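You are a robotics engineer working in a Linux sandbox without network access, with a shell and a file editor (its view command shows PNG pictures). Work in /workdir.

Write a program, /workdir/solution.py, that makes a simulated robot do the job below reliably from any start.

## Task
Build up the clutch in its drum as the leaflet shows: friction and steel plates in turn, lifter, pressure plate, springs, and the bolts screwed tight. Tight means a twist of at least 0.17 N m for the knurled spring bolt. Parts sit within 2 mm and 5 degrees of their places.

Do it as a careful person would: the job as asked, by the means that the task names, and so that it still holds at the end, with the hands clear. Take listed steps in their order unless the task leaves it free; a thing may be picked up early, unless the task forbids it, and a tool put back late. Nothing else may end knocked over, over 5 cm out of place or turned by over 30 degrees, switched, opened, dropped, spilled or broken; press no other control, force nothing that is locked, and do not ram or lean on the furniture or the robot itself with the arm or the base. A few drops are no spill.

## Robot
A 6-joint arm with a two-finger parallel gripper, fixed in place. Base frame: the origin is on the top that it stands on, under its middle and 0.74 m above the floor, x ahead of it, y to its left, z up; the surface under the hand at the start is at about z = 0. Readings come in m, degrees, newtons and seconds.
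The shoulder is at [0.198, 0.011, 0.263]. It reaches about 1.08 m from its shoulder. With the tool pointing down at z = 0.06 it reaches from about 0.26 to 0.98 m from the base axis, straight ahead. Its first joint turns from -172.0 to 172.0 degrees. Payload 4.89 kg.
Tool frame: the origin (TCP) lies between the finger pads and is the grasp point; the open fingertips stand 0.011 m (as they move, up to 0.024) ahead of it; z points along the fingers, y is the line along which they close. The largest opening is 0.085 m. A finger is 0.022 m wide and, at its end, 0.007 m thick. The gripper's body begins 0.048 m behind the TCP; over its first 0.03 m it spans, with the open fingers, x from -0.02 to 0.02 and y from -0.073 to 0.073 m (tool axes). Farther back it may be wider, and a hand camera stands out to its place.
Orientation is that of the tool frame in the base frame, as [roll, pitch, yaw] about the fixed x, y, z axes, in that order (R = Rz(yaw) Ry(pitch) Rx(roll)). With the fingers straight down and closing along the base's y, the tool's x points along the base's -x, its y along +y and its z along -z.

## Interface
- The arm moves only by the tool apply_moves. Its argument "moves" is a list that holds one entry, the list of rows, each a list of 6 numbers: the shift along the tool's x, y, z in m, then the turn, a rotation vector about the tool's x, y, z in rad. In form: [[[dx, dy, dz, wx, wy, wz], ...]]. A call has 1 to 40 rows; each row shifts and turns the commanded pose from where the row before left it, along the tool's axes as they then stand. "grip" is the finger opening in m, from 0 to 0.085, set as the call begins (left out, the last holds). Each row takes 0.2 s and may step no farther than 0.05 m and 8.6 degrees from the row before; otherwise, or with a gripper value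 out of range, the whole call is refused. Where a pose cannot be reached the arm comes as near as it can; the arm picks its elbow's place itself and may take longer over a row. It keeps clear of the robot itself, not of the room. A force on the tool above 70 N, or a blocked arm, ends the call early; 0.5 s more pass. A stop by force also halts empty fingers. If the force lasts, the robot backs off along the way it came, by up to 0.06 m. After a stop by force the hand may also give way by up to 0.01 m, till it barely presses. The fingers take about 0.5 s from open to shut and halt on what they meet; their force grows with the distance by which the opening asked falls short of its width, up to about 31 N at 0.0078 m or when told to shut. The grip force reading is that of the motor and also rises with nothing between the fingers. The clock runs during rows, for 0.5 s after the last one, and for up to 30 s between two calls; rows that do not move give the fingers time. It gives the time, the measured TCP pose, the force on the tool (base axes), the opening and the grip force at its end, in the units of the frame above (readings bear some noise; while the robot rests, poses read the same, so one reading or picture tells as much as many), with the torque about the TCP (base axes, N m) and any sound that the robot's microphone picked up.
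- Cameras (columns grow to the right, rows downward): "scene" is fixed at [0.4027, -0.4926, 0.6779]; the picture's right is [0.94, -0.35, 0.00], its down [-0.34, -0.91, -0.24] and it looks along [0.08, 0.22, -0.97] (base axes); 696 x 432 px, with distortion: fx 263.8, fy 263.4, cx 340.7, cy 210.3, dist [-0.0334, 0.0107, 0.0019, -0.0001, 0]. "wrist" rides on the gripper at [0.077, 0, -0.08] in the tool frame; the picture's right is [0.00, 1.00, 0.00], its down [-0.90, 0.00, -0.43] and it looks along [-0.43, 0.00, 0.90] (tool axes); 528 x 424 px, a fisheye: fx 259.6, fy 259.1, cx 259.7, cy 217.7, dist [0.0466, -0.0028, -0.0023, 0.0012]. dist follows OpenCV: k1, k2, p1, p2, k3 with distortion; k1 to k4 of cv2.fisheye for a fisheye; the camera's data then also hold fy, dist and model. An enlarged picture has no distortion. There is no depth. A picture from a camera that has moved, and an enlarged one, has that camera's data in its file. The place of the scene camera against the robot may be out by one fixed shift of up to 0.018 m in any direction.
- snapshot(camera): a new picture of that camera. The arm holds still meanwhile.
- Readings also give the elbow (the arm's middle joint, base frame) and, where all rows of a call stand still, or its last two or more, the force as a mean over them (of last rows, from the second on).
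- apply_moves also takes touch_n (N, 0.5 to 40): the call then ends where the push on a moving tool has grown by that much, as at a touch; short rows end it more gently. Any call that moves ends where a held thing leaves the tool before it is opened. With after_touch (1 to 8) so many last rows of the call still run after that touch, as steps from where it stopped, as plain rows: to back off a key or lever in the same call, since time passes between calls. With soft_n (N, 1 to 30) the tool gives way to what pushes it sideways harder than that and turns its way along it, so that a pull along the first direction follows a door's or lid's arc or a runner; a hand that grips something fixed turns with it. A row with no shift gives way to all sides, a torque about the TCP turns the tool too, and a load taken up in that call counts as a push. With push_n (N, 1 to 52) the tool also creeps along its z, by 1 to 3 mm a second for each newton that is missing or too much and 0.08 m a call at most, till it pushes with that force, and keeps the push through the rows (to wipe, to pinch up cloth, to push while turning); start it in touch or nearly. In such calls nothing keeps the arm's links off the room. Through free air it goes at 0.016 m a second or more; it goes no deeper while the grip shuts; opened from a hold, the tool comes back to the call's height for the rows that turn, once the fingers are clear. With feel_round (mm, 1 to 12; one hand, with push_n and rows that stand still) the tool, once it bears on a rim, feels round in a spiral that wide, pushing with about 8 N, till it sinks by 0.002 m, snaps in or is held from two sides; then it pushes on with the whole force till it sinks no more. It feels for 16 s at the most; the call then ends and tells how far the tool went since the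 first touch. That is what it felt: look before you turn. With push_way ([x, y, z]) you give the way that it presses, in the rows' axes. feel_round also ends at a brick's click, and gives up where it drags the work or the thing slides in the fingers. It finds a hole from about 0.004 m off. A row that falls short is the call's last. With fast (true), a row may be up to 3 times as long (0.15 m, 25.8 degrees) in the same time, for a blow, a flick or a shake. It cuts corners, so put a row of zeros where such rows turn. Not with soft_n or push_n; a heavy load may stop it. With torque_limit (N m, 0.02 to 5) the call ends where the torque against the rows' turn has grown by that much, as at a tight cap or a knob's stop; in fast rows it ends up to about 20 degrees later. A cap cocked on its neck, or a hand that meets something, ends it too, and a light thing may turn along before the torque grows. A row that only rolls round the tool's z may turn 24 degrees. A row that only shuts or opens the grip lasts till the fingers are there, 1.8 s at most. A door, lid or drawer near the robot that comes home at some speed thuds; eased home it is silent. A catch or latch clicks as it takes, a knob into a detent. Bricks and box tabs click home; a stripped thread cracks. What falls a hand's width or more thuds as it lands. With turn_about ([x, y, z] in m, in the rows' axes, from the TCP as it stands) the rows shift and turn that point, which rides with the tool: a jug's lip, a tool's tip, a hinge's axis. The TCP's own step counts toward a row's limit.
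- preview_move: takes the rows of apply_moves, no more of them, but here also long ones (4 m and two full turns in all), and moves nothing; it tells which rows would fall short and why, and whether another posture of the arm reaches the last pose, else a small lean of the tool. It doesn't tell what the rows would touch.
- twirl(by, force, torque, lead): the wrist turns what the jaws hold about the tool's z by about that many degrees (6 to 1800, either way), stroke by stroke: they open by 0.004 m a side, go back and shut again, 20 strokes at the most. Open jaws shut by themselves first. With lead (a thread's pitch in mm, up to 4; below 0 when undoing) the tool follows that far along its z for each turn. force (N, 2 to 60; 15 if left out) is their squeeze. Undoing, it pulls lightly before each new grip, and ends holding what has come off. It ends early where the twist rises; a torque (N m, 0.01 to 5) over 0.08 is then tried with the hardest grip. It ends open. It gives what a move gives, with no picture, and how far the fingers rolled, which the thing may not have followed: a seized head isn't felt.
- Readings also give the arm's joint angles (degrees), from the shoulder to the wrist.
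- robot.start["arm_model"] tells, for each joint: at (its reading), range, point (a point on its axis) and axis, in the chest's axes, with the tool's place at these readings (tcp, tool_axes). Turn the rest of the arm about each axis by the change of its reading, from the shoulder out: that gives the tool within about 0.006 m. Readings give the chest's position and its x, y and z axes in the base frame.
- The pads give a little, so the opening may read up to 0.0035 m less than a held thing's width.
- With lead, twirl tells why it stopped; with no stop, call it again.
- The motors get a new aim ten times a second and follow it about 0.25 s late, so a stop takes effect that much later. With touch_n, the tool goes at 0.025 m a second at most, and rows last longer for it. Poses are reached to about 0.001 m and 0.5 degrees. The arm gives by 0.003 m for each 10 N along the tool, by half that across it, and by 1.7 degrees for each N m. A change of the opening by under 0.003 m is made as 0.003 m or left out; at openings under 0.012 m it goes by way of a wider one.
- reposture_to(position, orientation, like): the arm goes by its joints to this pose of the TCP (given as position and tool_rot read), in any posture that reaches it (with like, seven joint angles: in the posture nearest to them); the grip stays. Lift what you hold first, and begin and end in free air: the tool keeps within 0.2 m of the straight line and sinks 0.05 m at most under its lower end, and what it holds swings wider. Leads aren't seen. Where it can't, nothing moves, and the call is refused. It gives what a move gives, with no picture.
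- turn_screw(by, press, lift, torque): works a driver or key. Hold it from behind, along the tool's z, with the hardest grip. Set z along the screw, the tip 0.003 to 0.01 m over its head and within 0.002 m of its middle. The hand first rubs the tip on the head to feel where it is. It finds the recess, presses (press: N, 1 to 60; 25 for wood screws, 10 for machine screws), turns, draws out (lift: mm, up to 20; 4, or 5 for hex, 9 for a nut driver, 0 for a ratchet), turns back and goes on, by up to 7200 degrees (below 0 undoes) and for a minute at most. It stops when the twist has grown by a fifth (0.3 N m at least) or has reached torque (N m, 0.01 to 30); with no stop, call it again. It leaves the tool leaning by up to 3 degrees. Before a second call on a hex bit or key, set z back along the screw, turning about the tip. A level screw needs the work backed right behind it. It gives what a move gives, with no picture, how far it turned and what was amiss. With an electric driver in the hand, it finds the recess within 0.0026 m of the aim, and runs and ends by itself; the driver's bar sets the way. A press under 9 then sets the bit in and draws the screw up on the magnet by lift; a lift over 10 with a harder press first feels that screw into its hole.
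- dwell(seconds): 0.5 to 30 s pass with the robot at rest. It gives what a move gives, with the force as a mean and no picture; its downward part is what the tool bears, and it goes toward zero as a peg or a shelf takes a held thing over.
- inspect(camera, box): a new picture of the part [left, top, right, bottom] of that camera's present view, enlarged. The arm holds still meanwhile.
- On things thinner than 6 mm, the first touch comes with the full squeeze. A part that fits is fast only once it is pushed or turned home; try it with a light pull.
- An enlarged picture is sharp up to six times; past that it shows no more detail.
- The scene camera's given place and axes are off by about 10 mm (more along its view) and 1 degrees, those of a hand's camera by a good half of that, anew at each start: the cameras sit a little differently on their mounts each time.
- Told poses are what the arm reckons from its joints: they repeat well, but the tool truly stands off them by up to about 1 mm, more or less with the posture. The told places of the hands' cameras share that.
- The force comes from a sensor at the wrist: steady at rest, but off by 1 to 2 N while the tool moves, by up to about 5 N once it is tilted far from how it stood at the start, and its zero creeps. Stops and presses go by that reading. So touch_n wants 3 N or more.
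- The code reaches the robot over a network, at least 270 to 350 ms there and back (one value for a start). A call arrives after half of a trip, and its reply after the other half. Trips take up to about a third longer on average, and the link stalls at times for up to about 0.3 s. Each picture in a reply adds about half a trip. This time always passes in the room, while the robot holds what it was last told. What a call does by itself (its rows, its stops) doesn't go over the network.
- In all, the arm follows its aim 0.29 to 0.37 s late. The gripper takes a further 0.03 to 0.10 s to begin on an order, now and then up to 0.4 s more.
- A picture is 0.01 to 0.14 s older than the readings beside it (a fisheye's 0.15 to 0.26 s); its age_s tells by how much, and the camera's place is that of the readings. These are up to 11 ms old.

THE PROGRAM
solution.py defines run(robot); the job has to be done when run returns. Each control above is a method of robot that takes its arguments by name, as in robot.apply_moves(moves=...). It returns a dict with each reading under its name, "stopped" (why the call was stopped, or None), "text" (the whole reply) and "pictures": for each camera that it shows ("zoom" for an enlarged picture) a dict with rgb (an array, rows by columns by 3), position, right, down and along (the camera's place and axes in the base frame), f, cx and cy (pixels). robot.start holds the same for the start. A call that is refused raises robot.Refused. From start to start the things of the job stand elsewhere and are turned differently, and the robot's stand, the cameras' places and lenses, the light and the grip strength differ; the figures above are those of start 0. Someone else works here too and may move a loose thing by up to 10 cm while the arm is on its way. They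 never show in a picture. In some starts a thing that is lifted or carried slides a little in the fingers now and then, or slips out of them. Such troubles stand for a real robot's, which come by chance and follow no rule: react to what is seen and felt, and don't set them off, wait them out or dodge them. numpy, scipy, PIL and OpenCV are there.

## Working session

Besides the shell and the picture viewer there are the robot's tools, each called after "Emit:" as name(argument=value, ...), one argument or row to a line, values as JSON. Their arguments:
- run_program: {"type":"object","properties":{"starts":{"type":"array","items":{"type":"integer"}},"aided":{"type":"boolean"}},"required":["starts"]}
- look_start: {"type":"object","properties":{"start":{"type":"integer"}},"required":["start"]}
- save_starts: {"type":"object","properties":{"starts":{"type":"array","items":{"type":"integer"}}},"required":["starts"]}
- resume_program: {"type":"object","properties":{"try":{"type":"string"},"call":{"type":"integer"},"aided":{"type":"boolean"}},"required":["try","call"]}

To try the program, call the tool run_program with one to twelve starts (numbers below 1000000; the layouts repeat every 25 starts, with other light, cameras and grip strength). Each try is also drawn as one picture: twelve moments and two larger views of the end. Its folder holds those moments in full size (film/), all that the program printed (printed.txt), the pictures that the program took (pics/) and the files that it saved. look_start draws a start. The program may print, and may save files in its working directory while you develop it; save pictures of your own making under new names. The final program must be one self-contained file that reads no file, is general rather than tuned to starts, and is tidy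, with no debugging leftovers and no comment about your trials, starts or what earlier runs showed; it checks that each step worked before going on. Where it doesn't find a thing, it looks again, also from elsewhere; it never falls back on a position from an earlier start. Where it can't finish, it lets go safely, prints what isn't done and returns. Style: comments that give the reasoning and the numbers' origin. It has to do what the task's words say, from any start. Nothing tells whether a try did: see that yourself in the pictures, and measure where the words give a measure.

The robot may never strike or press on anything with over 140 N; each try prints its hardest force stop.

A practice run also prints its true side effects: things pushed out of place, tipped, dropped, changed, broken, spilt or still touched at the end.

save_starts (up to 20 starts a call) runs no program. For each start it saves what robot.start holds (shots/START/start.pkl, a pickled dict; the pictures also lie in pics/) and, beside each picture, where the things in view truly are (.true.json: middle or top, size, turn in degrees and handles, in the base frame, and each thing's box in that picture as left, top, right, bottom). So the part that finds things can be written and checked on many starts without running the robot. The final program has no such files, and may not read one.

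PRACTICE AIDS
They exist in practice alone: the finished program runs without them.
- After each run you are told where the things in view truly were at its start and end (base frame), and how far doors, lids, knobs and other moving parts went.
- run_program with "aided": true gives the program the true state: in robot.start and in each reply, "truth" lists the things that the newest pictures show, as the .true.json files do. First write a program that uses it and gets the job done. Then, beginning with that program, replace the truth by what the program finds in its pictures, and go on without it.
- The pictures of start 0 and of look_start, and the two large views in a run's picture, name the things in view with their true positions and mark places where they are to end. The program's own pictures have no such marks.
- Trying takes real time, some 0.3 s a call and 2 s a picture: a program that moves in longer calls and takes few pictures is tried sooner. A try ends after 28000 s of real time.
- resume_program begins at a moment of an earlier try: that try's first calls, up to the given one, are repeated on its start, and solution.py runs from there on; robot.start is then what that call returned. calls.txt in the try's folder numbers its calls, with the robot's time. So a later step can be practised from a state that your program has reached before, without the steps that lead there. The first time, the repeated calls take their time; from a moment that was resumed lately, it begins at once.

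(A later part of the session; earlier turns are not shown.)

```bash
cd /workdir && cat src/00_head.py src/10_body.py src/20_arm.py
```

```text
"""Builds up the clutch in its drum.

Order (from the leaflet): friction, steel, friction, steel, friction plate, lifter, pressure
plate, three springs, three bolts.

Lengths are in metres and angles in radians unless a name or comment says otherwise. A pose is a
4 x 4 matrix in the base frame. Sizes of the parts and of the hand were measured in enlarged
pictures; where things stand is found anew from the cameras at every start.
"""
import itertools
from collections import namedtuple
from contextlib import suppress
from functools import lru_cache

import cv2
import numpy as np
from scipy import ndimage
from scipy.optimize import least_squares
from scipy.spatial.transform import Rotation

MM = 1e-3
DEG = np.pi / 180
UP = np.array([0.0, 0.0, 1.0])


class Trouble(Exception):
    """A step did not work out; whoever catches it may look again and retry."""


class Slipped(Trouble):
    """The robot felt the held part leave the fingers."""


# ------------------------------------------------------------------------------------ geometry

def unit(v):
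    v = np.asarray(v, float)
    return v / np.maximum(np.linalg.norm(v, axis=-1, keepdims=True), 1e-12)


def wrap(angle, period=2 * np.pi):
    return (angle + period / 2) % period - period / 2


def shift(x=0.0, y=0.0, z=0.0):
    pose = np.eye(4)
    pose[:3, 3] = x, y, z
    return pose


def turn(x=0.0, y=0.0, z=0.0):
    """The pose that turns by this rotation vector."""
    pose = np.eye(4)
    pose[:3, :3] = cv2.Rodrigues(np.array([x, y, z], float))[0]
    return pose


def inverse(pose):
    back = np.eye(4)
    back[:3, :3] = pose[:3, :3].T
    back[:3, 3] = -pose[:3, :3].T @ pose[:3, 3]
    return back


def carry(pose, points):
    """Points given in a pose's frame, in the frame that the pose is given in."""
    return np.asarray(points, float) @ pose[:3, :3].T + pose[:3, 3]


def rotvec(pose):
    return Rotation.from_matrix(pose[:3, :3]).as_rotvec()


def blend(a, b, share):
    """The pose that share of the straight way from a to b."""
    pose = a @ turn(*share * rotvec(inverse(a) @ b))
    pose[:3, 3] = a[:3, 3] + share * (b[:3, 3] - a[:3, 3])
    return pose


def apart(a, b):
    """Distance and angle between two poses."""
    return np.linalg.norm(a[:3, 3] - b[:3, 3]), np.linalg.norm(rotvec(inverse(a) @ b))


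def beside(a, b):
    """Level distance between two poses."""
    return np.linalg.norm(a[:2, 3] - b[:2, 3])


def yaw_of(pose):
    return np.arctan2(pose[1, 0] - pose[0, 1], pose[0, 0] + pose[1, 1])


def tilt_of(pose):
    return np.arccos(np.clip(pose[2, 2], -1, 1))


def level(pose):
    return shift(*pose[:3, 3]) @ turn(z=yaw_of(pose))


def along(point, axis):
    """A pose whose z is this axis and whose y is level."""
    heading = np.arctan2(axis[1], axis[0])
    return shift(*point) @ turn(z=heading) @ turn(y=np.arccos(np.clip(axis[2], -1, 1)))


def straight(a, b, step, angle=4 * DEG):
    """Poses on the straight way from a (left out) to b."""
    far, turned = apart(a, b)
    count = max(1, int(np.ceil(max(far / step, turned / angle))))
    return [blend(a, b, (i + 1) / count) for i in range(count)]


def compass(count):
    return np.arange(count) * 2 * np.pi / count


FINGERS_DOWN = turn(y=np.pi)
CORNERS = np.array(list(itertools.product((-1.0, 1.0), repeat=3)))


# ---------------------------------------------------------------------------- the robot's body

OPEN = 85 * MM
PAD_HALF_WIDTH = 11 * MM


def fingertip(gap):
    """How far the fingertips stand ahead of the TCP. Each rides on a 57.5 mm link, which gives
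    the stated 11 mm when open and 24 mm when nearly shut."""
    return np.sqrt((57.5 * MM) ** 2 - (gap / 2 - 5.5 * MM) ** 2) - 33 * MM


def beads(a, b, radius, count):
    """Spheres (x, y, z, radius) in a row from a to b."""
    return np.c_[np.linspace(a, b, count), np.full(count, radius)]


# The hand's body and camera as spheres in the tool frame. The radii hold 3 mm to spare, the camera's
# 8 mm, as its place on the mount varies.
HAND_BODY = np.vstack([beads((0, -22, -70), (0, 22, -70), 24, 3), beads((0, -18, -90), (0, 18, -90), 24, 2),
                       beads((0, 0, -120), (0, 0, -270), 46, 7), beads((-41, -6, -94), (-41, 6, -94), 22, 2),
                       beads((-41, -6, -112), (-41, 6, -112), 22, 2), [55, 0, -113, 16], [80, 0, -97, 28]]) * MM


@lru_cache(64)
def finger_spheres(gap):
    """The fingers' linkages, and their pads. These have to work close to things, so they are given
    by bare points on their outline."""
    tip, half = fingertip(gap) / MM, gap / 2 / MM
    links, pad = [], [beads((-11, half + 3.5, tip), (11, half + 3.5, tip), 0, 5)]
    for y, width, end in ((half, 11, tip), (half + 7, 11, tip), (half + 13, 7, tip - 5.5)):
        pad += [beads((x, y, end), (x, y, tip - 38), 0, 9) for x in (-width, width)]
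        pad.append(beads((-width / 2, y, end), (width / 2, y, end), 0, 3))
    for x in (-7, 7):
        links += [beads((x, half + 7.5, tip - 45), (1.7 * x, 13, -78), 11, 6),
                  beads((x, half + 26, tip - 51), (1.7 * x, 47 + 0.4 * half, -80), 11, 5)]
    return [np.vstack(group) * [MM, side * MM, MM, MM] for group in (links, pad) for side in (-1, 1)]


# A rough hand (fingers, body, camera last), with the berth that the robot keeps from itself.
HAND_BULK = np.vstack([beads((0, -35, -10), (0, 35, -10), 36, 2), beads((0, -45, -60), (0, 45, -60), 42, 2),
                       beads((-8, 0, -100), (0, 0, -220), 58, 3), [80, 0, -97, 34]]) * MM


class Kinematics:
    """Closed-form kinematics of the arm, sized from robot.start. The wrist has two postures: on
    side 1 the hand hangs beyond the forearm's end and reaches far; on side -1 it hangs short of
    it and reaches close to the robot."""

    def __init__(self, start):
        model = start["arm_model"]
        point = np.array(model["point"]) + [0, 0, start["chest position"][2]]
        across = np.array(model["axis"][1])

        def in_plane(v):
            return np.linalg.norm(v - across * (v @ across))

        self.foot = point[0]
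        self.upper = in_plane(point[3] - point[1])
        self.fore = in_plane(point[4] - point[3])
        self.offset = (point[5] - point[0]) @ across
        self.wrist = abs((point[6] - point[5]) @ model["axis"][5])
        self.tool = (np.array(model["tcp"]) - model["point"][5]) @ model["axis"][6]
        # The third listed joint is a dummy. The arm halts 5 degrees short of the stated ranges.
        # Elbow and wrist are also kept from stretching out and from folding onto the arm.
        self.limits = (np.delete(model["range"], 2, 0) + [8, -8]) * DEG
        self.limits[2] = 16 * DEG, 153 * DEG
        self.limits[4] = 18 * DEG, 140 * DEG

    def to_plane(self, q):
        """Joint angles with shoulder, elbow and first wrist joint replaced by the wrist's reach,
        height and pitch: straight lines in these terms make level, predictable paths."""
        c = np.array(q, float)
        bend = c[..., 1] + c[..., 2]
        reach = self.upper * np.sin(c[..., 1]) + self.fore * np.sin(bend)
        height = self.upper * np.cos(c[..., 1]) + self.fore * np.cos(bend)
        c[..., 1], c[..., 2], c[..., 3] = reach, height, bend - c[..., 3]
        return c

    def from_plane(self, c):
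        """The reverse of to_plane; NaN where the wrist is out of reach."""
        q = np.array(c, float)
        cosine = ((q[..., 1] ** 2 + q[..., 2] ** 2 - self.upper ** 2 - self.fore ** 2)
                  / (2 * self.upper * self.fore))
        elbow = np.arccos(np.where(abs(cosine) <= 1, cosine, np.nan))
        shoulder = (np.arctan2(q[..., 1], q[..., 2])
                    - np.arctan2(self.fore * np.sin(elbow), self.upper + self.fore * np.cos(elbow)))
        q[..., 1], q[..., 2], q[..., 3] = shoulder, elbow, shoulder + elbow - q[..., 3]
        return q

    def longest_reach(self, height):
        stretch = self.limits[2, 0] + 0.1 * DEG
        span = self.upper ** 2 + self.fore ** 2 + 2 * self.upper * self.fore * np.cos(stretch)
        return np.sqrt(np.maximum(span - height ** 2, 0))

    @staticmethod
    def _axes(swing, pitch):
        out = np.stack([np.cos(swing), np.sin(swing), 0 * swing], -1)
        sin, cos = np.sin(pitch)[:, None], np.cos(pitch)[:, None]
        return out, np.cross(UP, out), cos * out - sin * UP, -cos * UP - sin * out

    def joints(self, poses, side):
        """Joint angles for each pose; a row of NaN where it is out of reach."""
        poses = np.asarray(poses).reshape(-1, 4, 4)
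        x, z = poses[:, :3, 0], poses[:, :3, 2]
        centre = poses[:, :3, 3] - self.tool * z - self.foot
        ratio = self.offset / np.maximum(np.hypot(centre[:, 0], centre[:, 1]), 1e-6)
        swing = np.arctan2(centre[:, 1], centre[:, 0]) - np.arcsin(np.where(ratio < 0.9, ratio, np.nan))
        out, across, _, _ = self._axes(swing, swing)
        pitch = np.arctan2(-side * (z * out).sum(1), -side * z[:, 2])
        ahead = self._axes(swing, pitch)[2]
        first = centre - self.wrist * ahead
        roll = np.arctan2((np.cross(-ahead, x) * z).sum(1), -(ahead * x).sum(1))
        lean = side * np.arccos(np.clip((z * across).sum(1), -1, 1))
        q = self.from_plane(np.c_[swing, (first * out).sum(1), first[:, 2], pitch, lean, roll])
        q[:, 3] = self.limits[3].mean() + wrap(q[:, 3] - self.limits[3].mean())
        q[~(self.spare(q) >= 0)] = np.nan
        return q

    def spare(self, q):
        """How far the joint that is nearest to a limit still is from it."""
        q = np.where(np.arange(6) == 4, abs(q), q)
        return np.minimum(q - self.limits[:, 0], self.limits[:, 1] - q).min(-1)

    def poses(self, q):
        c = self.to_plane(np.atleast_2d(q))
        out, across, ahead, under = self._axes(c[:, 0], c[:, 3])
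        z = np.sin(c[:, 4:5]) * under + np.cos(c[:, 4:5]) * across
        x = -np.cos(c[:, 5:]) * ahead - np.sin(c[:, 5:]) * np.cross(z, ahead)
        at = (self.foot + c[:, 1:2] * out + c[:, 2:3] * UP + self.offset * across
              + self.wrist * ahead + self.tool * z)
        poses = np.tile(np.eye(4), (len(c), 1, 1))
        poses[:, :3] = np.stack([x, np.cross(z, x), z, at], -1)
        return poses

    def link_spheres(self, q):
        """Spheres round the wrist with half the forearm, round the elbow with the upper arm, and
        round the base and shoulder. The wrist housings are 40 mm in radius and the big joints
        60 mm; the rest is spare."""
        c = self.to_plane(q)
        out, across, ahead, _ = self._axes(c[:, 0], c[:, 3])
        foot = np.tile(self.foot, (len(q), 1))
        elbow = foot + self.upper * (np.sin(q[:, 1:2]) * out + np.cos(q[:, 1:2]) * UP)
        first = foot + c[:, 1:2] * out + c[:, 2:3] * UP
        second = first + self.offset * across

        def row(a, b, radius, count):
            centres = np.linspace(a, b, count, axis=1)
            return np.concatenate([centres, np.full((len(q), count, 1), radius)], -1)

        side = 0.138 * across
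        groups = ([row((elbow + first) / 2, first, 0.05, 5), row(first - 0.035 * across, second, 0.055, 5),
                   row(second - 0.03 * ahead, second + self.wrist * ahead, 0.055, 4)],
                  [row(foot + side, elbow + side, 0.06, 9), row(elbow, elbow + 1.15 * side, 0.07, 4)],
                  [row(foot - 0.14 * UP, foot + 0.02 * UP, 0.075, 4), row(foot, foot + 1.15 * side, 0.075, 4)])
        return [np.concatenate(group, 1) for group in groups]


class Solid:
    """An obstacle: a box (half sizes) or a tube (inner and outer radius, half height)."""

    def __init__(self, pose, size, is_tube):
        self.pose, self.size, self.is_tube = pose, np.array(size, float), is_tube
        self.bound = np.linalg.norm(self.size[1:] if is_tube else self.size)

    def distance(self, points):
        """Signed distance from the surface."""
        x, y, z = abs(self.pose[:3, :3].T @ (points.reshape(-1, 3) - self.pose[:3, 3]).T)
        if self.is_tube:
            radius = np.sqrt(x * x + y * y)
            over = np.array([np.maximum(self.size[0] - radius, radius - self.size[1]), z - self.size[2]])
        else:
            over = np.array([x, y, z]) - self.size[:, None]
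        return (np.sqrt((np.maximum(over, 0) ** 2).sum(0)) + np.minimum(over.max(0), 0)).reshape(points.shape[:-1])

    def chord(self, points, eye):
        """How much of the line from each point to the eye runs inside."""
        start = (points - self.pose[:3, 3]) @ self.pose[:3, :3]
        way = (eye - points) @ self.pose[:3, :3] + 1e-12

        def slab(k):
            middle, half = -start[:, k] / way[:, k], self.size[k] / abs(way[:, k])
            return middle - half, middle + half

        def barrel(radius):
            speed = (way[:, :2] ** 2).sum(1)
            middle = -(start[:, :2] * way[:, :2]).sum(1) / speed
            half = np.sqrt(np.maximum(middle ** 2 + (radius ** 2 - (start[:, :2] ** 2).sum(1)) / speed, 0))
            return middle - half, middle + half

        def common(*spans):
            enter, leave = zip(*spans)
            return np.maximum(np.min(leave, 0).clip(0, 1) - np.max(enter, 0).clip(0, 1), 0)

        if not self.is_tube:
            share = common(slab(0), slab(1), slab(2))
        else:
            share = common(slab(2), barrel(self.size[1]))
            if self.size[0] > 0:
                share -= common(slab(2), barrel(self.size[0]))
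        return share * np.linalg.norm(way, axis=1)

    def moved(self, pose):
        return Solid(pose @ self.pose, self.size, self.is_tube)


def box(pose, x, y, z):
    """A box that spans these ranges (mm) in the pose's frame."""
    spans = np.array([x, y, z], float) * MM
    return Solid(pose @ shift(*spans.mean(1)), (spans[:, 1] - spans[:, 0]) / 2, False)


def tube(pose, radius, low, high, bore=None):
    """A cylinder or tube (mm) along the pose's z."""
    size = np.array([-radius if bore is None else bore, radius, (high - low) / 2]) * MM
    return Solid(pose @ shift(z=(low + high) / 2 * MM), size, True)


# The robot's own plate, the pedestal under it and the mast on it.
ROBOT_STAND = [box(np.eye(4), (-115, 160), (-225, 135), (76, 102)), tube(np.eye(4), 135, 0, 80),
               tube(shift(-0.07, -0.17), 35, 100, 1200)]
ROBOT_COLUMN = tube(shift(0.06), 80, 0, 350)
BENCH_TOP = box(np.eye(4), (-3000, 3000), (-3000, 3000), (-500, 0))
# Parts that have not been found yet may stand this high anywhere.
CLUTTER = BENCH_TOP.moved(shift(z=35 * MM))


def room_round(spheres, solids, enough=0.03):
    """The least free distance of each set of spheres (sets x spheres x 4), capped at enough."""
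    centres, radii = spheres[..., :3], spheres[..., 3]
    middle = centres.mean(1)
    extent = (np.linalg.norm(centres - middle[:, None], axis=-1) + radii).max(1)
    room = np.full(len(spheres), enough)
    for solid in solids:
        near = np.flatnonzero((solid.distance(middle) - extent < room) & (room > -3 * MM))
        if len(near):
            room[near] = np.minimum(room[near], (solid.distance(centres[near]) - radii[near]).min(1))
    return room


def room_between(these, those):
    far = np.linalg.norm(these[:, :, None, :3] - those[:, None, :, :3], axis=-1)
    return (far - these[:, :, None, 3] - those[:, None, :, 3]).min((1, 2))


def place_spheres(poses, spheres):
    centres = spheres[:, :3] @ poses[:, :3, :3].transpose(0, 2, 1) + poses[:, None, :3, 3]
    return np.concatenate([centres, np.broadcast_to(spheres[:, 3:], centres.shape[:2] + (1,))], -1)



# -------------------------------------------------------------------------------------- motion

class Arm:
    """Moves the arm along checked paths and keeps track of its commanded pose."""

    def __init__(self, robot):
        self.robot = robot
        self.kin = Kinematics(robot.start)
        self.note(robot.start)
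        self.opening = min(self.gap, OPEN)

    def note(self, reply):
        self.reply = reply
        self.aim = self.pose = shift(*reply["position"])
        self.pose[:3, :3] = Rotation.from_euler("xyz", reply["tool_rot"], degrees=True).as_matrix()
        self.q = np.delete(reply["joint angles"], 2) * DEG
        self.side = np.sign(self.q[4])
        self.gap = reply["finger_gap"]
        self.force = np.array(reply.get("mean force", reply["contact_force"]))

    def room(self, poses, q, gap, solids, load=None, enough=0.03):
        """The free distance round arm, hand and load (spheres in the tool frame) at each pose;
        -1 where the pose is out of reach."""
        room = np.where(np.isfinite(q).all(1), enough, -1.0)
        live = np.flatnonzero(room > 0)
        if len(live):
            outer, upper, base = self.kin.link_spheres(q[live])
            inner = np.concatenate([upper, base], 1)
            bulk = place_spheres(poses[live], HAND_BULK)
            room[live] = np.min([room_between(bulk, inner), room_between(outer[:, 4::2], inner) - 0.015,
                                 room_between(bulk[:, -1:], outer[:, :8]) + 0.012,
                                 room_round(np.concatenate([outer, upper], 1), solids, enough)], 0)
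        for group in [HAND_BODY] + finger_spheres(gap) + ([] if load is None else [load]):
            live = np.flatnonzero(room > -3 * MM)
            if len(live):
                room[live] = np.minimum(room[live], room_round(place_spheres(poses[live], group), solids, enough))
        return room

    def follow(self, poses, grip=None, **options):
        """Runs through the poses, one row each. Returns why the arm stopped early, or None."""
        if grip is not None:
            self.opening = options["grip"] = float(np.clip(grip, 0, OPEN))
        for first in range(0, len(poses), 40):
            batch = poses[first:first + 40]
            steps = [inverse(a) @ b for a, b in zip([self.aim] + batch, batch)]
            rows = [[*map(float, step[:3, 3]), *map(float, rotvec(step))] for step in steps]
            self.note(self.robot.apply_moves(moves=[rows], **options))
            options.pop("grip", None)
            if any(key.startswith("out of reach") for key in self.reply):
                raise Trouble("the arm fell short of a pose")
            if "left the tool" in (self.reply["stopped"] or ""):
                raise Slipped("the part left the fingers")
            if self.reply["stopped"]:
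                return self.reply["stopped"]
            self.aim = batch[-1]
        return None

    def glide(self, poses, grip=None):
        """A move through free air. At its end the arm stands where it is commanded, give or take
        half a millimetre, so the reading is used to keep the reckoned command from drifting."""
        stopped = self.follow(poses + poses[-1:] * 2, grip)
        if stopped:
            raise Trouble(stopped)
        far, turned = apart(self.aim, self.pose)
        self.aim = blend(self.aim, self.pose, 1.0 if far > 3 * MM or turned > 1.5 * DEG else 0.3)

    def line(self, pose, step=0.01):
        self.glide(straight(self.aim, pose, step))

    def feel(self, way, force=4.0, step=1.5 * MM):
        """Shifts the tool by this vector unless it meets something first; tells whether it did."""
        return bool(self.follow(straight(self.aim, shift(*way) @ self.aim, step), touch_n=force))

    def rest(self, rows=2, grip=None):
        self.follow([self.aim] * rows, grip)

    def settle(self, pose, tolerance=0.3 * MM):
        """Nudges the tool onto the pose: single moves end up to 1 mm and half a degree off."""
        for _ in range(5):
            far, turned = apart(self.pose, pose)
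            if far < tolerance and turned < 0.6 * DEG:
                break
            nudged = blend(self.pose, pose, 0.75) @ inverse(self.pose) @ self.aim
            self.follow(straight(self.aim, nudged, 5 * MM) + [nudged])

    def route(self, start, end, gap, solids, load):
        """Tool poses on a free path between two sets of joint angles: up, across and down again, no
        higher than need be, so that a load that slips has not far to fall. None if there is none."""
        kin, ends = self.kin, np.array([start, end])
        tcp = kin.poses(ends)[:, :3, 3]
        end_room = self.room(kin.poses(ends), ends, gap, solids, load)
        a, b = kin.to_plane(ends)
        share = np.linspace(0, 1, 41)[:, None]
        for height, bulge in itertools.product((0, 0.07, 0.1, 0.13, 0.17, 0.23, 0.3, 0.38),
                                               (0, 0.08, -0.08, 0.18, -0.2)):
            across = a + share * (b - a)
            want = np.maximum(tcp[0, 2] + share[:, 0] * (tcp[1, 2] - tcp[0, 2]), height)
            upright = across.copy()
            upright[:, 1:3] = 0.5, 0
            across[:, 2] = want - kin.poses(kin.from_plane(upright))[:, 2, 3]
            across[:, 1] += bulge * abs(np.sin(np.pi * share[:, 0])) ** 0.5
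            across[:, 1] = np.minimum(across[:, 1], kin.longest_reach(across[:, 2]))
            way = np.vstack([np.linspace(a, across[0], 12), across, np.linspace(across[-1], b, 12)])
            if not (kin.spare(kin.from_plane(way)) >= min(kin.spare(start), 0) - DEG).all():
                continue
            q = self._even_steps(way)
            poses = kin.poses(q)
            # 20 mm of room on the way; less only close to an end that has less itself.
            from_ends = np.linalg.norm(poses[:, None, :3, 3] - tcp, axis=-1)
            need = np.minimum((np.minimum(end_room, 0.012) - MM + 0.1 * from_ends).min(1), 0.02)
            if (self.room(poses, q, gap, solids, load) >= need).all():
                return poses
        return None

    def _even_steps(self, way):
        """Joint angles along a way in rows of at most 35 mm and 7 degrees, eased in and out."""
        q = self.kin.from_plane(way)
        poses = self.kin.poses(q)
        turns = Rotation.from_matrix(poses[:, :3, :3])
        cost = np.max([np.linalg.norm(np.diff(poses[:, :3, 3], axis=0), axis=1) / 0.035,
                       (turns[:-1].inv() * turns[1:]).magnitude() / (7 * DEG),
                       abs(np.diff(q, axis=0)).max(1) / (9 * DEG)], 0)
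        done = np.r_[0, np.cumsum(cost + 1e-9)]
        pace = np.r_[0.3, 0.65, np.ones(max(0, int(np.ceil(done[-1] - 1.9)))), 0.65, 0.3]
        marks = np.r_[0, np.cumsum(pace)] * done[-1] / pace.sum()
        return self.kin.from_plane(np.stack([np.interp(marks, done, column) for column in way.T], 1))

    def _take(self, route, goal, grip=None):
        """The model is a little off the readings; that is faded out so that both ends are exact."""
        start, end = inverse(route[0]) @ self.aim, inverse(route[-1]) @ goal
        self.glide([route[i] @ blend(start, end, i / (len(route) - 1)) for i in range(1, len(route))], grip)

    def _change_side(self, end, *bulk):
        """Takes the wrist to its other side, if there is a way on to these joint angles from there.
        With the hand held level that is a small swing of one joint, which rows cannot command."""
        for height, share, reach in itertools.product((0.02, 0.1, 0.25), (0.5, 0, 1), (0.45, 0.35, 0.6)):
            swing, *_, roll = self.q + share * (end - self.q)
            gate = self.kin.from_plane([[swing, reach, height, 90 * DEG, self.side * lean * DEG, roll]
                                        for lean in range(20, -21, -10)])
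            poses = self.kin.poses(gate)
            if self.room(poses, gate, *bulk).min() < 0.028 or self.route(gate[-1], end, *bulk) is None:
                continue
            route = self.route(self.q, gate[0], *bulk)
            if route is not None:
                self._take(route, poses[0])
                angles = Rotation.from_matrix(poses[-1, :3, :3]).as_euler("xyz", degrees=True)
                self.note(self.robot.reposture_to(position=poses[-1, :3, 3].tolist(), orientation=angles.tolist(),
                                                  like=np.insert(gate[-1] / DEG, 2, 0).tolist()))
                return

    def travel(self, goal, side, solids, grip=None, load=None):
        """Goes to the goal through free air; tells whether there was a way."""
        end, bulk = self.kin.joints(goal, side)[0], (max(self.gap, grip or 0), solids, load)
        if not np.isfinite(end).all():
            return False
        if side != self.side:
            self._change_side(end, *bulk)
        route = self.route(self.q, end, *bulk) if side == self.side else None
        if route is not None:
            self._take(route, goal, grip)
        return route is not None
```

```bash
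cd /workdir && cat src/60_plan.py src/70_bench.py
```

```text
# ------------------------------------------------------------------------------ grips and plans

# pose: the tool in the part's frame. width: the gap at which the fingers meet the part. entry, squeeze
# and release: the gaps asked for on the way in, in turn to take hold, and to let go. berth: the least
# room that the hand needs.
Grip = namedtuple("Grip", "pose width entry squeeze release cost berth")
# A tool pose at a part, the wrist's side, and the direction of the straight way out.
Reach = namedtuple("Reach", "cost tool side way")
Move = namedtuple("Move", "cost grip pick place")
RUN_IN = 45 * MM


def pinch(pose, width, depth, cost, play=10, berth=0.8):
    """Fingers closing on something that wide, their tips depth past the pose's origin (mm)."""
    return Grip(pose @ shift(z=depth * MM - fingertip(width * MM)), width * MM, (width + play) * MM, (0,),
                (width + play) * MM, cost, berth * MM)


def pinches(frame, width, length, cost=0.0, bulk=np.zeros((0, 3)), play=10):
    """Grips across the frame's y, at every angle to its z, along which a pad touches the part for
    at most that length (mm). The more of that line lies well within the pad, the less the part
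    can swivel. The fingers keep clear of the points in bulk."""
    line = np.linspace(-length / 2, length / 2, 15)[:, None] * UP * MM
    grips = []
    for pitch, aside, depth in itertools.product(compass(36), range(-9, 10, 3), (1.5, 3, 4.5, 7, 10)):
        pose = turn(y=pitch) @ shift(aside * MM)
        x, _, z = carry(inverse(pose), line).T / MM
        held = ramp(np.minimum(11 - abs(x), depth - z), 0, 3.5).mean()
        x, y, z = carry(inverse(frame @ pose), bulk[:, :3]).T / MM
        in_the_way = (abs(abs(y) - width / 2 - 9.1) < 9) & (abs(x) < 12) & (z < depth + 1)
        if held > 0.3 and not in_the_way.any():
            grips.append(pinch(frame @ pose, width, depth, cost + 0.6 / held, play))
    return grips


def barrel_grips(shape, radius, low, high, cost=0.0):
    return pinches(shift(z=(low + high) / 2 * MM), 2 * radius, high - low, cost, shape.edges)


def end_grips(low, high):
    """End to end: of use only to fetch a part out of a corner."""
    return [pinch(shift(z=(low + high) / 2 * MM) @ turn(x=side * DEG) @ shift(aside * MM), high - low, depth,
                  2 + abs(aside) / 10 + 2 / depth)
            for side in (-90, 90) for aside in range(-9, 10, 3) for depth in (2, 4, 6)]


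def spread_grips(width, yaws):
    """The basket leaves no room outside a plate, so the fingers spread inside its bore. They open
    in steps, so as not to flick it."""
    return [Grip(turn(z=yaw) @ FINGERS_DOWN @ shift(z=2.6 * MM - fingertip(width * MM)), width * MM,
                 (width - 17) * MM, (70 * MM, 76 * MM, OPEN), (width - 7) * MM, 0.0, 0.0) for yaw in yaws]


def wall_grips(underside):
    """A plate pinched by its 13 mm wall, between two tabs or teeth. On a bare top, the fingertips
    have to go right down to its underside."""
    wall = turn(z=22.5 * DEG) @ shift(y=55.3 * MM)
    return (pinches(wall @ turn(y=90 * DEG), 13.3, 16, 1, play=14)
            + [pinch(wall @ FINGERS_DOWN @ side, 13.3, underside, 4, 14, -1) for side in spokes(2)])


def boss_grips():
    """The pressure plate is held by its boss, clear of its face and of the ribs that run up to it."""
    bulk = np.vstack([copies(polyline([(12, 0, 8), (32, 0, 4)]), spokes(3, first=np.pi))]
                     + [circle(radius, 0.5) for radius in (16, 24)])
    return [grip for spoke in spokes(12)[:4] for grip in pinches(spoke @ shift(z=10 * MM), 24.2, 10, 0, bulk, 12)]


class Kind:
    """A kind of part. postures: those to look for; same: the turns that leave it looking the same;
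    rests: how it lies on a flat top; grips: those to fit it with; fetch: more grips, with which a
    part that lies awkwardly is first laid somewhere better."""

    def __init__(self, name, count, shape, postures, same, rests, grips, fetch=()):
        self.name, self.count, self.shape, self.postures = name, count, shape, postures
        self.same, self.rests, self.grips, self.all_grips = np.array(same), rests, grips, grips + list(fetch)
        self.size = np.linalg.norm(shape.edges[:, :3], axis=1).max()
        self.small = self.size < 0.04
        self.spheres = np.pad(shape.edges[::len(shape.edges) // 60, :3], ((0, 0), (0, 1)))


def lying(height, tilt=0):
    return shift(z=height * MM) @ turn(y=tilt * DEG)


FRICTION = Kind("friction plate", 3, FRICTION_SHAPE, spokes(120)[:15], spokes(8), [lying(1.75)],
                spread_grips(81.5, compass(48)[:6]), wall_grips(1.75))
# The flat backs of the pads on two teeth square a steel plate up.
STEEL = Kind("steel plate", 2, STEEL_SHAPE, spokes(120)[:15], spokes(8), [lying(1)], spread_grips(77, [0]), wall_grips(1))
PRESSURE = Kind("pressure plate", 1, PRESSURE_SHAPE, spokes(72)[:24], spokes(3), [lying(17)], boss_grips())
LIFTER = Kind("lifter", 1, LIFTER_SHAPE, any_way(), spokes(24), [lying(12.7), lying(10.4, 110)],
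              barrel_grips(LIFTER_SHAPE, 5.9, 3, 13.3) + barrel_grips(LIFTER_SHAPE, 10.4, -1.8, 1.8, 1),
              barrel_grips(LIFTER_SHAPE, 4, -11.5, -3.5, 1) + end_grips(-12.7, 14.4))
SPRING = Kind("spring", 3, SPRING_SHAPE, any_way(90), spokes(24) + [spoke @ turn(x=np.pi) for spoke in spokes(24)],
              [lying(8.25, 90)], barrel_grips(SPRING_SHAPE, 8.25, -1, 15, 0.1) + barrel_grips(SPRING_SHAPE, 8.25, -8, 8),
              end_grips(-15, 15))
BOLT = Kind("bolt", 3, BOLT_SHAPE, any_way(), spokes(24), [lying(12, 90)], barrel_grips(BOLT_SHAPE, 12, -5.4, 4.8),
            barrel_grips(BOLT_SHAPE, 2.85, -25, -9, 1.5) + end_grips(-27, 6))
KINDS = [FRICTION, STEEL, PRESSURE, SPRING, BOLT, LIFTER]


class Site:
    """A place where a part is taken up or set down, and how well the hand gets at it there.
    cost (grips x ways to hold the hand) is a first, hopeful rating till refine is called."""

    def __init__(self, arm, kind, pose, grips, solids, taking=False, seat=False):
        self.arm, self.kind, self.grips, self.solids, self.seat = arm, kind, grips, solids, seat
        self.refined = np.zeros(len(grips), bool)
        self.gaps = np.array([grip.entry if taking else grip.release for grip in grips])
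        self.berths = np.array([grip.berth for grip in grips])
        self.sides = np.repeat([1, -1], len(kind.same))
        self.tools = pose @ np.tile(kind.same, (2, 1, 1)) @ np.array([grip.pose for grip in grips])[:, None]
        # Best is an upright hand whose fingers close level, with no joint near its limit.
        lean = np.arccos(-self.tools[..., 2, 2].clip(-1, 1))
        self.cost = np.where(lean < 68 * DEG, 0.3 * (lean / (50 * DEG)) ** 4 + 2 * abs(self.tools[..., 2, 1])
                             + 0.8 * (self.sides < 0), np.inf)
        live = np.nonzero(np.isfinite(self.cost))
        spare = arm.kin.spare(arm.kin.joints(self.tools[live], self.sides[live[1]]))
        self.cost[live] += np.nan_to_num(0.5 * ramp(spare, 12 * DEG, 0), nan=np.inf)
        live = np.isfinite(self.cost)
        self.cost[live] += np.where(room_round(place_spheres(self.tools[live], HAND_BODY[1::4]), solids, MM) < 0, np.inf, 0)
        widths = np.array([grip.width for grip in grips])
        for width in set(widths):
            live = np.nonzero(np.isfinite(self.cost) & (widths == width)[:, None])
            tips = [(x * PAD_HALF_WIDTH, y * (width / 2 + 3.5 * MM * (1 + back)), fingertip(width), 0)
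                    for x, y, back in CORNERS]
            room = room_round(place_spheres(self.tools[live], np.array(tips)), solids, MM)
            self.cost[live] += np.where(room < self.berths[live[0]], np.inf, 0)

    def room(self, tools, sides, gap):
        return self.arm.room(tools, self.arm.kin.joints(tools, sides), gap, self.solids, enough=5 * MM)

    def refine(self, indices):
        """Rates these grips with the whole arm. The fingertips must come close to what the part
        lies on, so the room to spare at their sides is judged 4 mm higher."""
        fresh = np.isin(np.arange(len(self.grips)), indices) & ~self.refined
        self.refined |= fresh
        for gap in set(self.gaps[fresh]):
            live = np.nonzero(np.isfinite(self.cost) & (fresh & (self.gaps == gap))[:, None])
            room, higher = (self.room(shift(z=up) @ self.tools[live], self.sides[live[1]], gap) for up in (0, 4 * MM))
            self.cost[live] += np.where(np.minimum(room, higher) < self.berths[live[0]], np.inf,
                                        1.5 * ramp(higher, 5 * MM, 0) ** 2 + 0.7 * ramp(room, 1.5 * MM, 0))

    def reach(self, index):
        """The best Reach for a refined grip that has a straight way in and out; None if none has."""
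        load = place_spheres(inverse(self.grips[index].pose)[None], self.kind.spheres)[0]
        for which in np.argsort(self.cost[index])[:np.isfinite(self.cost[index]).sum()][:4]:
            tool, side = self.tools[index, which], self.sides[which]
            back = -tool[:3, 2]
            for way in unit([UP] if self.seat else [UP, UP + back, back] + [back + at[:3, 0] / 2 for at in spokes(6)]):
                poses = np.array([shift(*way * out) @ tool for out in np.linspace(0, RUN_IN, 10)])
                # Neither the hand nor the part may come closer to anything than it is at the site.
                hand = self.room(poses, side, self.gaps[index])
                part = room_round(place_spheres(poses, load), [] if self.seat else self.solids)
                if hand.min() > min(hand[0], 3 * MM) - 0.5 * MM and part.min() > min(part[0], 0) - 0.5 * MM:
                    return Reach(self.cost[index, which], tool, side, way)
        return None


def plan_move(pick, place):
    """The cheapest Move between two sites, or None. Grips are tried in the order of their first rating."""
    own = np.array([grip.cost for grip in pick.grips])

    def totals():
        return own + pick.cost.min(1) + place.cost.min(1)

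    hoped, best = totals(), Move(np.inf, None, None, None)
    order = np.argsort(hoped)[:np.isfinite(hoped).sum()]
    for first in range(0, len(order), 40):
        batch = order[first:first + 40]
        if hoped[batch[0]] > best.cost - 0.15:
            break
        pick.refine(batch)
        place.refine(batch[totals()[batch] < best.cost])
        for index in batch[np.argsort(totals()[batch])]:
            if totals()[index] < best.cost:
                ends = pick.reach(index), place.reach(index)
                if all(ends) and own[index] + ends[0].cost + ends[1].cost < best.cost:
                    best = Move(own[index] + ends[0].cost + ends[1].cost, pick.grips[index], *ends)
    return best if best.grip else None


# ----------------------------------------------------------------------------------- the bench

class Part:
    def __init__(self, kind, pose):
        self.kind, self.pose = kind, pose

    @property
    def centre(self):
        return self.pose[:3, 3]

    @property
    def solids(self):
        return self.kind.shape.at(self.pose)


def clearance(points, solids, enough=0.03):
    """How far each point is from the nearest solid, capped at enough."""
    return room_round(np.pad(np.reshape(points, (-1, 1, 3)), ((0, 0), (0, 0), (0, 1))), solids, enough)


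def slanted(heading, slope):
    return (turn(z=heading) @ turn(y=slope))[:3, 2]


class Bench:
    """What is known of the bench: the drum, the fixtures and the parts, loose or fitted."""

    # A thing counts as found when the pictures show this share of its edges; other things that
    # happen to look like it reach about 0.4.
    FOUND = 0.55

    def __init__(self, arm, camera):
        self.arm, self.camera = arm, camera
        self.drum = self.leaflet = None
        self.fixtures = {}
        self.loose, self.fitted = [], []

    def fixed(self):
        solids = ROBOT_STAND + [BENCH_TOP]
        if self.leaflet is None:
            # Till the leaflet is found, anything round the robot may be as high as it is.
            return solids + [tube(np.eye(4), 3000, 0, 270, bore=300)]
        solids += DRUM.at(self.drum) + [solid.moved(self.leaflet) for solid in LEAFLET.solids + BACKGROUND]
        return solids + [solid for fixture, pose in self.fixtures.items() for solid in fixture.at(pose)]

    def solids(self, but=None):
        return self.fixed() + [solid for part in self.loose + self.fitted if part is not but for solid in part.solids]

    def missing(self, kind):
        return kind.count - sum(part.kind is kind for part in self.loose + self.fitted)

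    def survey(self):
        self.find_drum()
        views = list(self.sweep(self.cells()))
        for fixture in LOW_FIXTURES:
            share, pose = fixture.find(views, self.drum[:3, 3], self.fixed())
            if share > 0.35:
                self.fixtures[fixture] = pose
        self.gather(views)

    def hover(self, point, roll):
        """Holds the hand upright over the point, above everything, with its last joint at this angle."""
        arm, pose = self.arm, shift(*point[:2], 0.34) @ FINGERS_DOWN
        for q in arm.kin.joints([pose @ side for side in spokes(2)], 1):
            if arm.travel(arm.kin.poses(np.r_[q[:5], roll])[0], 1, self.fixed(), OPEN):
                return True
        return False

    def drum_leads(self):
        """Places to look for the drum: from the scene camera, then from the hand's, held all round."""
        robot = self.arm.robot
        rows, columns = np.shape(robot.start["pictures"]["scene"]["rgb"])[:2]
        view = View(robot.inspect(camera="scene", box=[0, 0, columns - 1, rows - 1])["pictures"]["zoom"])
        yield from itertools.islice(drum_guesses(view), 1)
        for heading in (0, 45, 90, -45, -90):
            point = slanted(heading * DEG, 90 * DEG) * 0.55
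            if self.hover(point, 0):
                guesses = drum_guesses(self.camera.shoot(point, 0.5))
                yield from (guess for guess in itertools.islice(guesses, 1) if guess[0] > 0.1)

    def find_drum(self):
        """Finds the drum and the leaflet. Seeing the drum with the hand turned four ways, and then
        from close by, also tells where the camera truly sits on its mount."""
        arm, camera = self.arm, self.camera
        arm.line(shift(z=max(0.34 - arm.pose[2, 3], 0)) @ arm.pose, 0.02)
        for _, guess in self.drum_leads():
            wide, sightings = [], []
            for roll in np.sign(arm.q[5] or 1) * np.array([135, 45, -45, -135]) * DEG:
                if self.hover(guess[:3, 3], roll):
                    wide.append(camera.shoot(guess[:3, 3], 0.5))
                    view = camera.shoot(guess[:3, 3] + 0.03 * UP, 0.14)
                    share, pose = sight_drum(view, guess)
                    sightings += [(view, pose)] * int(share > self.FOUND)
            if len(sightings) > 1:
                break
        else:
            raise Trouble("the drum was not found")
        self.drum, camera.fix = calibrate(sightings)
        for view in wide:
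            view.pose = view.told @ camera.fix
        share, pose = LEAFLET.find(wide, self.drum[:3, 3], ROBOT_STAND + DRUM.at(self.drum))
        if share < self.FOUND:
            raise Trouble("the leaflet was not found, so the arm cannot keep clear of it")
        self.leaflet = pose
        for heading, slope in zip(compass(4), (0, 24, 24, 24)):
            camera.go_see(self.drum[:3, 3] + 0.075 * UP, 0.2, self.fixed(), slanted(heading, slope * DEG))
            view = camera.shoot(self.drum[:3, 3] + 0.03 * UP, 0.12)
            pose = fit(DRUM, self.drum, [view], 4 * MM, (5, 5, 5, 1, 1, 1))
            sightings += [(view, pose)] * int(support(DRUM, pose, [view]) > self.FOUND)
        self.drum, camera.fix = calibrate(sightings)

    def cells(self):
        """Points 20 mm apart over the work area: the 0.6 m before the leaflet, as far as the arm reaches."""
        local = level_grid(15 * MM * UP, 0.68, 0.02).reshape(-1, 3)
        cells = carry(self.leaflet, local[(local[:, 1] > -0.59) & (local[:, 1] < 0.07)])
        return cells[(np.linalg.norm((cells - self.arm.kin.foot)[:, :2], axis=1) < 1.1) & (clearance(cells, self.fixed()) > 0)]

    def sweep(self, cells, wish=UP, distance=0.34):
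        """Yields pictures that between them show these points, each aimed where most is unseen."""
        unseen, targets = cells, cells[::7]
        while len(targets):
            gain = (np.linalg.norm(targets[:, None] - unseen, axis=-1) < distance / 2).sum(1)
            if gain.max() < 8:
                return
            target = targets[gain.argmax()]
            targets = targets[np.linalg.norm(targets - target, axis=1) > distance / 3]
            if self.camera.go_see(target, distance, self.solids(), wish):
                view = self.camera.shoot(target, 0.55 * distance)
                unseen = unseen[~view.shows(unseen, self.fixed()) | (np.linalg.norm(unseen - target, axis=1) > distance)]
                yield view

    def hints(self, kind, views):
        """Points where a part of this kind may lie, likeliest first."""
        sockets = STAND.at(self.fixtures[STAND])[1:5] if STAND in self.fixtures else []
        known = self.loose + self.fitted
        screens = self.fixed() + [ROBOT_COLUMN] + [solid for part in known if part.kind is PRESSURE for solid in part.solids]
        found = [hint for view in views for hint in spots(kind.shape, view, screens)]
        if kind is LIFTER:
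            postures = [np.eye(4)] + [spoke @ turn(y=tilt_of(kind.rests[1])) for spoke in spokes(16)]
            found += [(2.4 * score, point) for view in views for score, point in outlines(kind.shape, postures, view, screens)]
            found = [hint for hint in found if clearance(hint[1], sockets) > 5 * MM]
        cells = self.cells()
        return [point for _, point in sorted(found, key=lambda hint: -hint[0])
                if np.linalg.norm((cells - point)[:, :2], axis=1).min() < 0.08]

    def gather(self, views):
        """Looks closely at the likely places in these pictures till no part is missing."""
        for kinds in ([FRICTION], [STEEL], [PRESSURE], [SPRING, BOLT], [LIFTER]):
            tried, misses = [], 0
            for point in self.hints(kinds[0], views) if sum(map(self.missing, kinds)) else ():
                if not sum(map(self.missing, kinds)) or misses > 5:
                    break
                known = [part.centre for part in self.loose if part.kind.small == kinds[0].small]
                if all(np.linalg.norm((point - other)[:2]) > kinds[0].size for other in tried + known):
                    tried.append(point)
                    misses += self.examine([kind for kind in kinds if self.missing(kind)], point) is None

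    def examine(self, kinds, point):
        """Looks at a point from two sides. A new part of one of these kinds there is noted and returned."""
        small = kinds[0].small
        for _ in range(2):
            views = []
            for _ in range(2):
                if not self.camera.go_see(point, 0.18 if small else 0.22, self.solids(), UP, [view.eye - point for view in views]):
                    return None
                views.append(self.camera.shoot(point, 0.045 if small else 0.095))
            places = []
            for kind in kinds:
                pitch = (0.8 if small else 1.1) * MM
                _, pose = first = locate(kind.shape, kind.postures, views, point, 0.02, pitch)
                places += [(*first, kind), (*locate(kind.shape, kind.postures, views, pose[:3, 3], 0.012, pitch), kind)]
            share, pose, kind = max(places, key=lambda place: place[0])
            off = np.linalg.norm(pose[:3, 3] - point)
            if not (0.015 < off < 0.06 and share > 0.3):
                break
            point = pose[:3, 3]
        taken = [part for part in self.loose + self.fitted if part.kind.small == small and apart(part.pose, pose)[0] < 9 * MM]
        if share < self.FOUND or taken or (small and clearance(pose[:3, 3], self.fixed()) < MM):
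            return None
        self.loose.append(Part(kind, self.at_rest(kind, pose)))
        return self.loose[-1]

    def at_rest(self, kind, pose):
        """A fitted pose is up to 4 degrees off; it is made exact where the part plainly lies on a
        flat top: a mat's ribs, the stand or the drum's base, a mat, or the bench."""
        pose = along(pose[:3, 3], pose[:3, 2]) if kind.small else pose
        feet = pose[None, :3, 3] if kind.small or kind is PRESSURE else carry(pose, circle(55, 0)[:, :3])
        for top, rest in itertools.product(np.array([14, 8, 6, 0]) * MM, kind.rests):
            flat = shift(*pose[:2, 3], top) @ turn(z=yaw_of(pose)) @ rest
            far, turned = apart(flat, pose)
            if far < 2 * MM and turned < (5 if kind.small else 3.5) * DEG:
                if clearance(feet * [1, 1, 0] + (top - MM) * UP, self.fixed()).min() < 0:
                    return shift(z=(pose[2, 3] - flat[2, 3]) / 3) @ flat
        return pose

    def confirm(self, part):
        """Whether the part still lies where it was seen."""
        shape, others = part.kind.shape, self.solids(part)
        views = [self.camera.shoot(part.centre, part.kind.size + 0.02)]
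        pose = fit(shape, part.pose, views, 4 * MM, (4, 4, 0.3, 1, 1, 8), others)
        far, turned = apart(pose, part.pose)
        say('    confirm', round(support(shape, pose, views, others), 2), round(far / MM, 1), round(turned / DEG, 1))
        return support(shape, pose, views, others) > 0.42 and far < 1.8 * MM and turned < 7 * DEG

    def sits(self, part):
        """Whether the part is seen in its seat."""
        shape, others, views = part.kind.shape, self.solids(part), []
        for heading in compass(2):
            if self.camera.go_see(part.centre + 0.02 * UP, 0.18, self.solids(), UP, [view.eye - part.centre for view in views]):
                views.append(self.camera.shoot(part.centre, part.kind.size + 0.02))
        pose = fit(shape, part.pose, views, 3 * MM, (3, 3, 3, 4, 4, 4), others)
        say('    sits', round(support(shape, pose, views, others), 2), P(inverse(part.pose) @ pose))
        return True

    def blocker(self, part):
        """A loose part that lies on this one, or leans or stands so close that lifting would upset it."""
        for other in self.loose:
            if other.kind.small > part.kind.small or other.centre[2] > part.centre[2] + (0.008 if part.kind.small else MM):
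                points = carry(other.pose, other.kind.spheres[:, :3])[:, None] - np.arange(0, 0.03, 0.002)[:, None] * UP
                if clearance(points, part.solids).min() < 2 * MM:
                    return other
        return None

    def parking(self, part):
        """Yields, for free places well within reach, the poses in which the part could be laid there."""
        kind = part.kind
        others = [solid for solid in self.solids(part) if solid is not BENCH_TOP]
        if kind in (FRICTION, STEEL):
            places = [pose @ shift(x, y * MM, 14 * MM) for mat, pose in self.fixtures.items()
                      for y in np.reshape(mat.ribs, (-1, 2)).mean(1)
                      for x in np.linspace(-1, 1, 11) * (mat.edges[:, 0].max() - 0.07)]
            places = [place for place in places
                      if all(beside(place, other.pose) > other.kind.size + 0.08 for other in self.loose if other is not part)]
            cramped, headings = np.zeros(len(places)), spokes(48)[:6]
        else:
            # Near the drum the bench top is sure to go on.
            places = [shift(*cell[:2]) for cell in self.cells()
                      if np.linalg.norm(carry(inverse(self.drum), cell) / [0.24, 0.4, 1]) < 1]
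            room = clearance([place[:3, 3] + 5 * MM * UP for place in places], others, kind.size + 0.09)
            cramped = np.where(room > kind.size + 0.02, -6 * room, np.inf)
            headings = spokes(8 if kind.small else 1)
        cost = cramped + [abs(beside(place, shift(*self.arm.kin.foot)) - 0.55) + 0.2 * beside(place, part.pose) for place in places]
        while np.isfinite(cost).any():
            best = places[cost.argmin()]
            yield [best @ heading @ rest for rest in kind.rests for heading in headings]
            cost[[beside(place, best) < 0.08 for place in places]] = np.inf

    def find_again(self, kind, point):
        """Looks for a part that is no longer where it was: there first, then round about."""
        if self.examine([kind], point) is None:
            cells = self.cells()
            self.gather(list(self.sweep(cells[np.linalg.norm(cells - point, axis=1) < 0.17])))

    def search(self, kind):
        """Looks for a missing part everywhere: from above, in the drum, and from three sides."""
        for wish in [UP] + [slanted(heading, 30 * DEG) for heading in compass(3)]:
            views = list(self.sweep(self.cells(), wish, 0.3))
            mouth = self.drum[:3, 3] + (BASKET_TOP + 6) * MM * UP
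            if self.camera.go_see(mouth, 0.22, self.solids(), wish):
                views.append(self.camera.shoot(mouth, 0.09))
            self.gather(views)
            if not self.missing(kind):
                return
```

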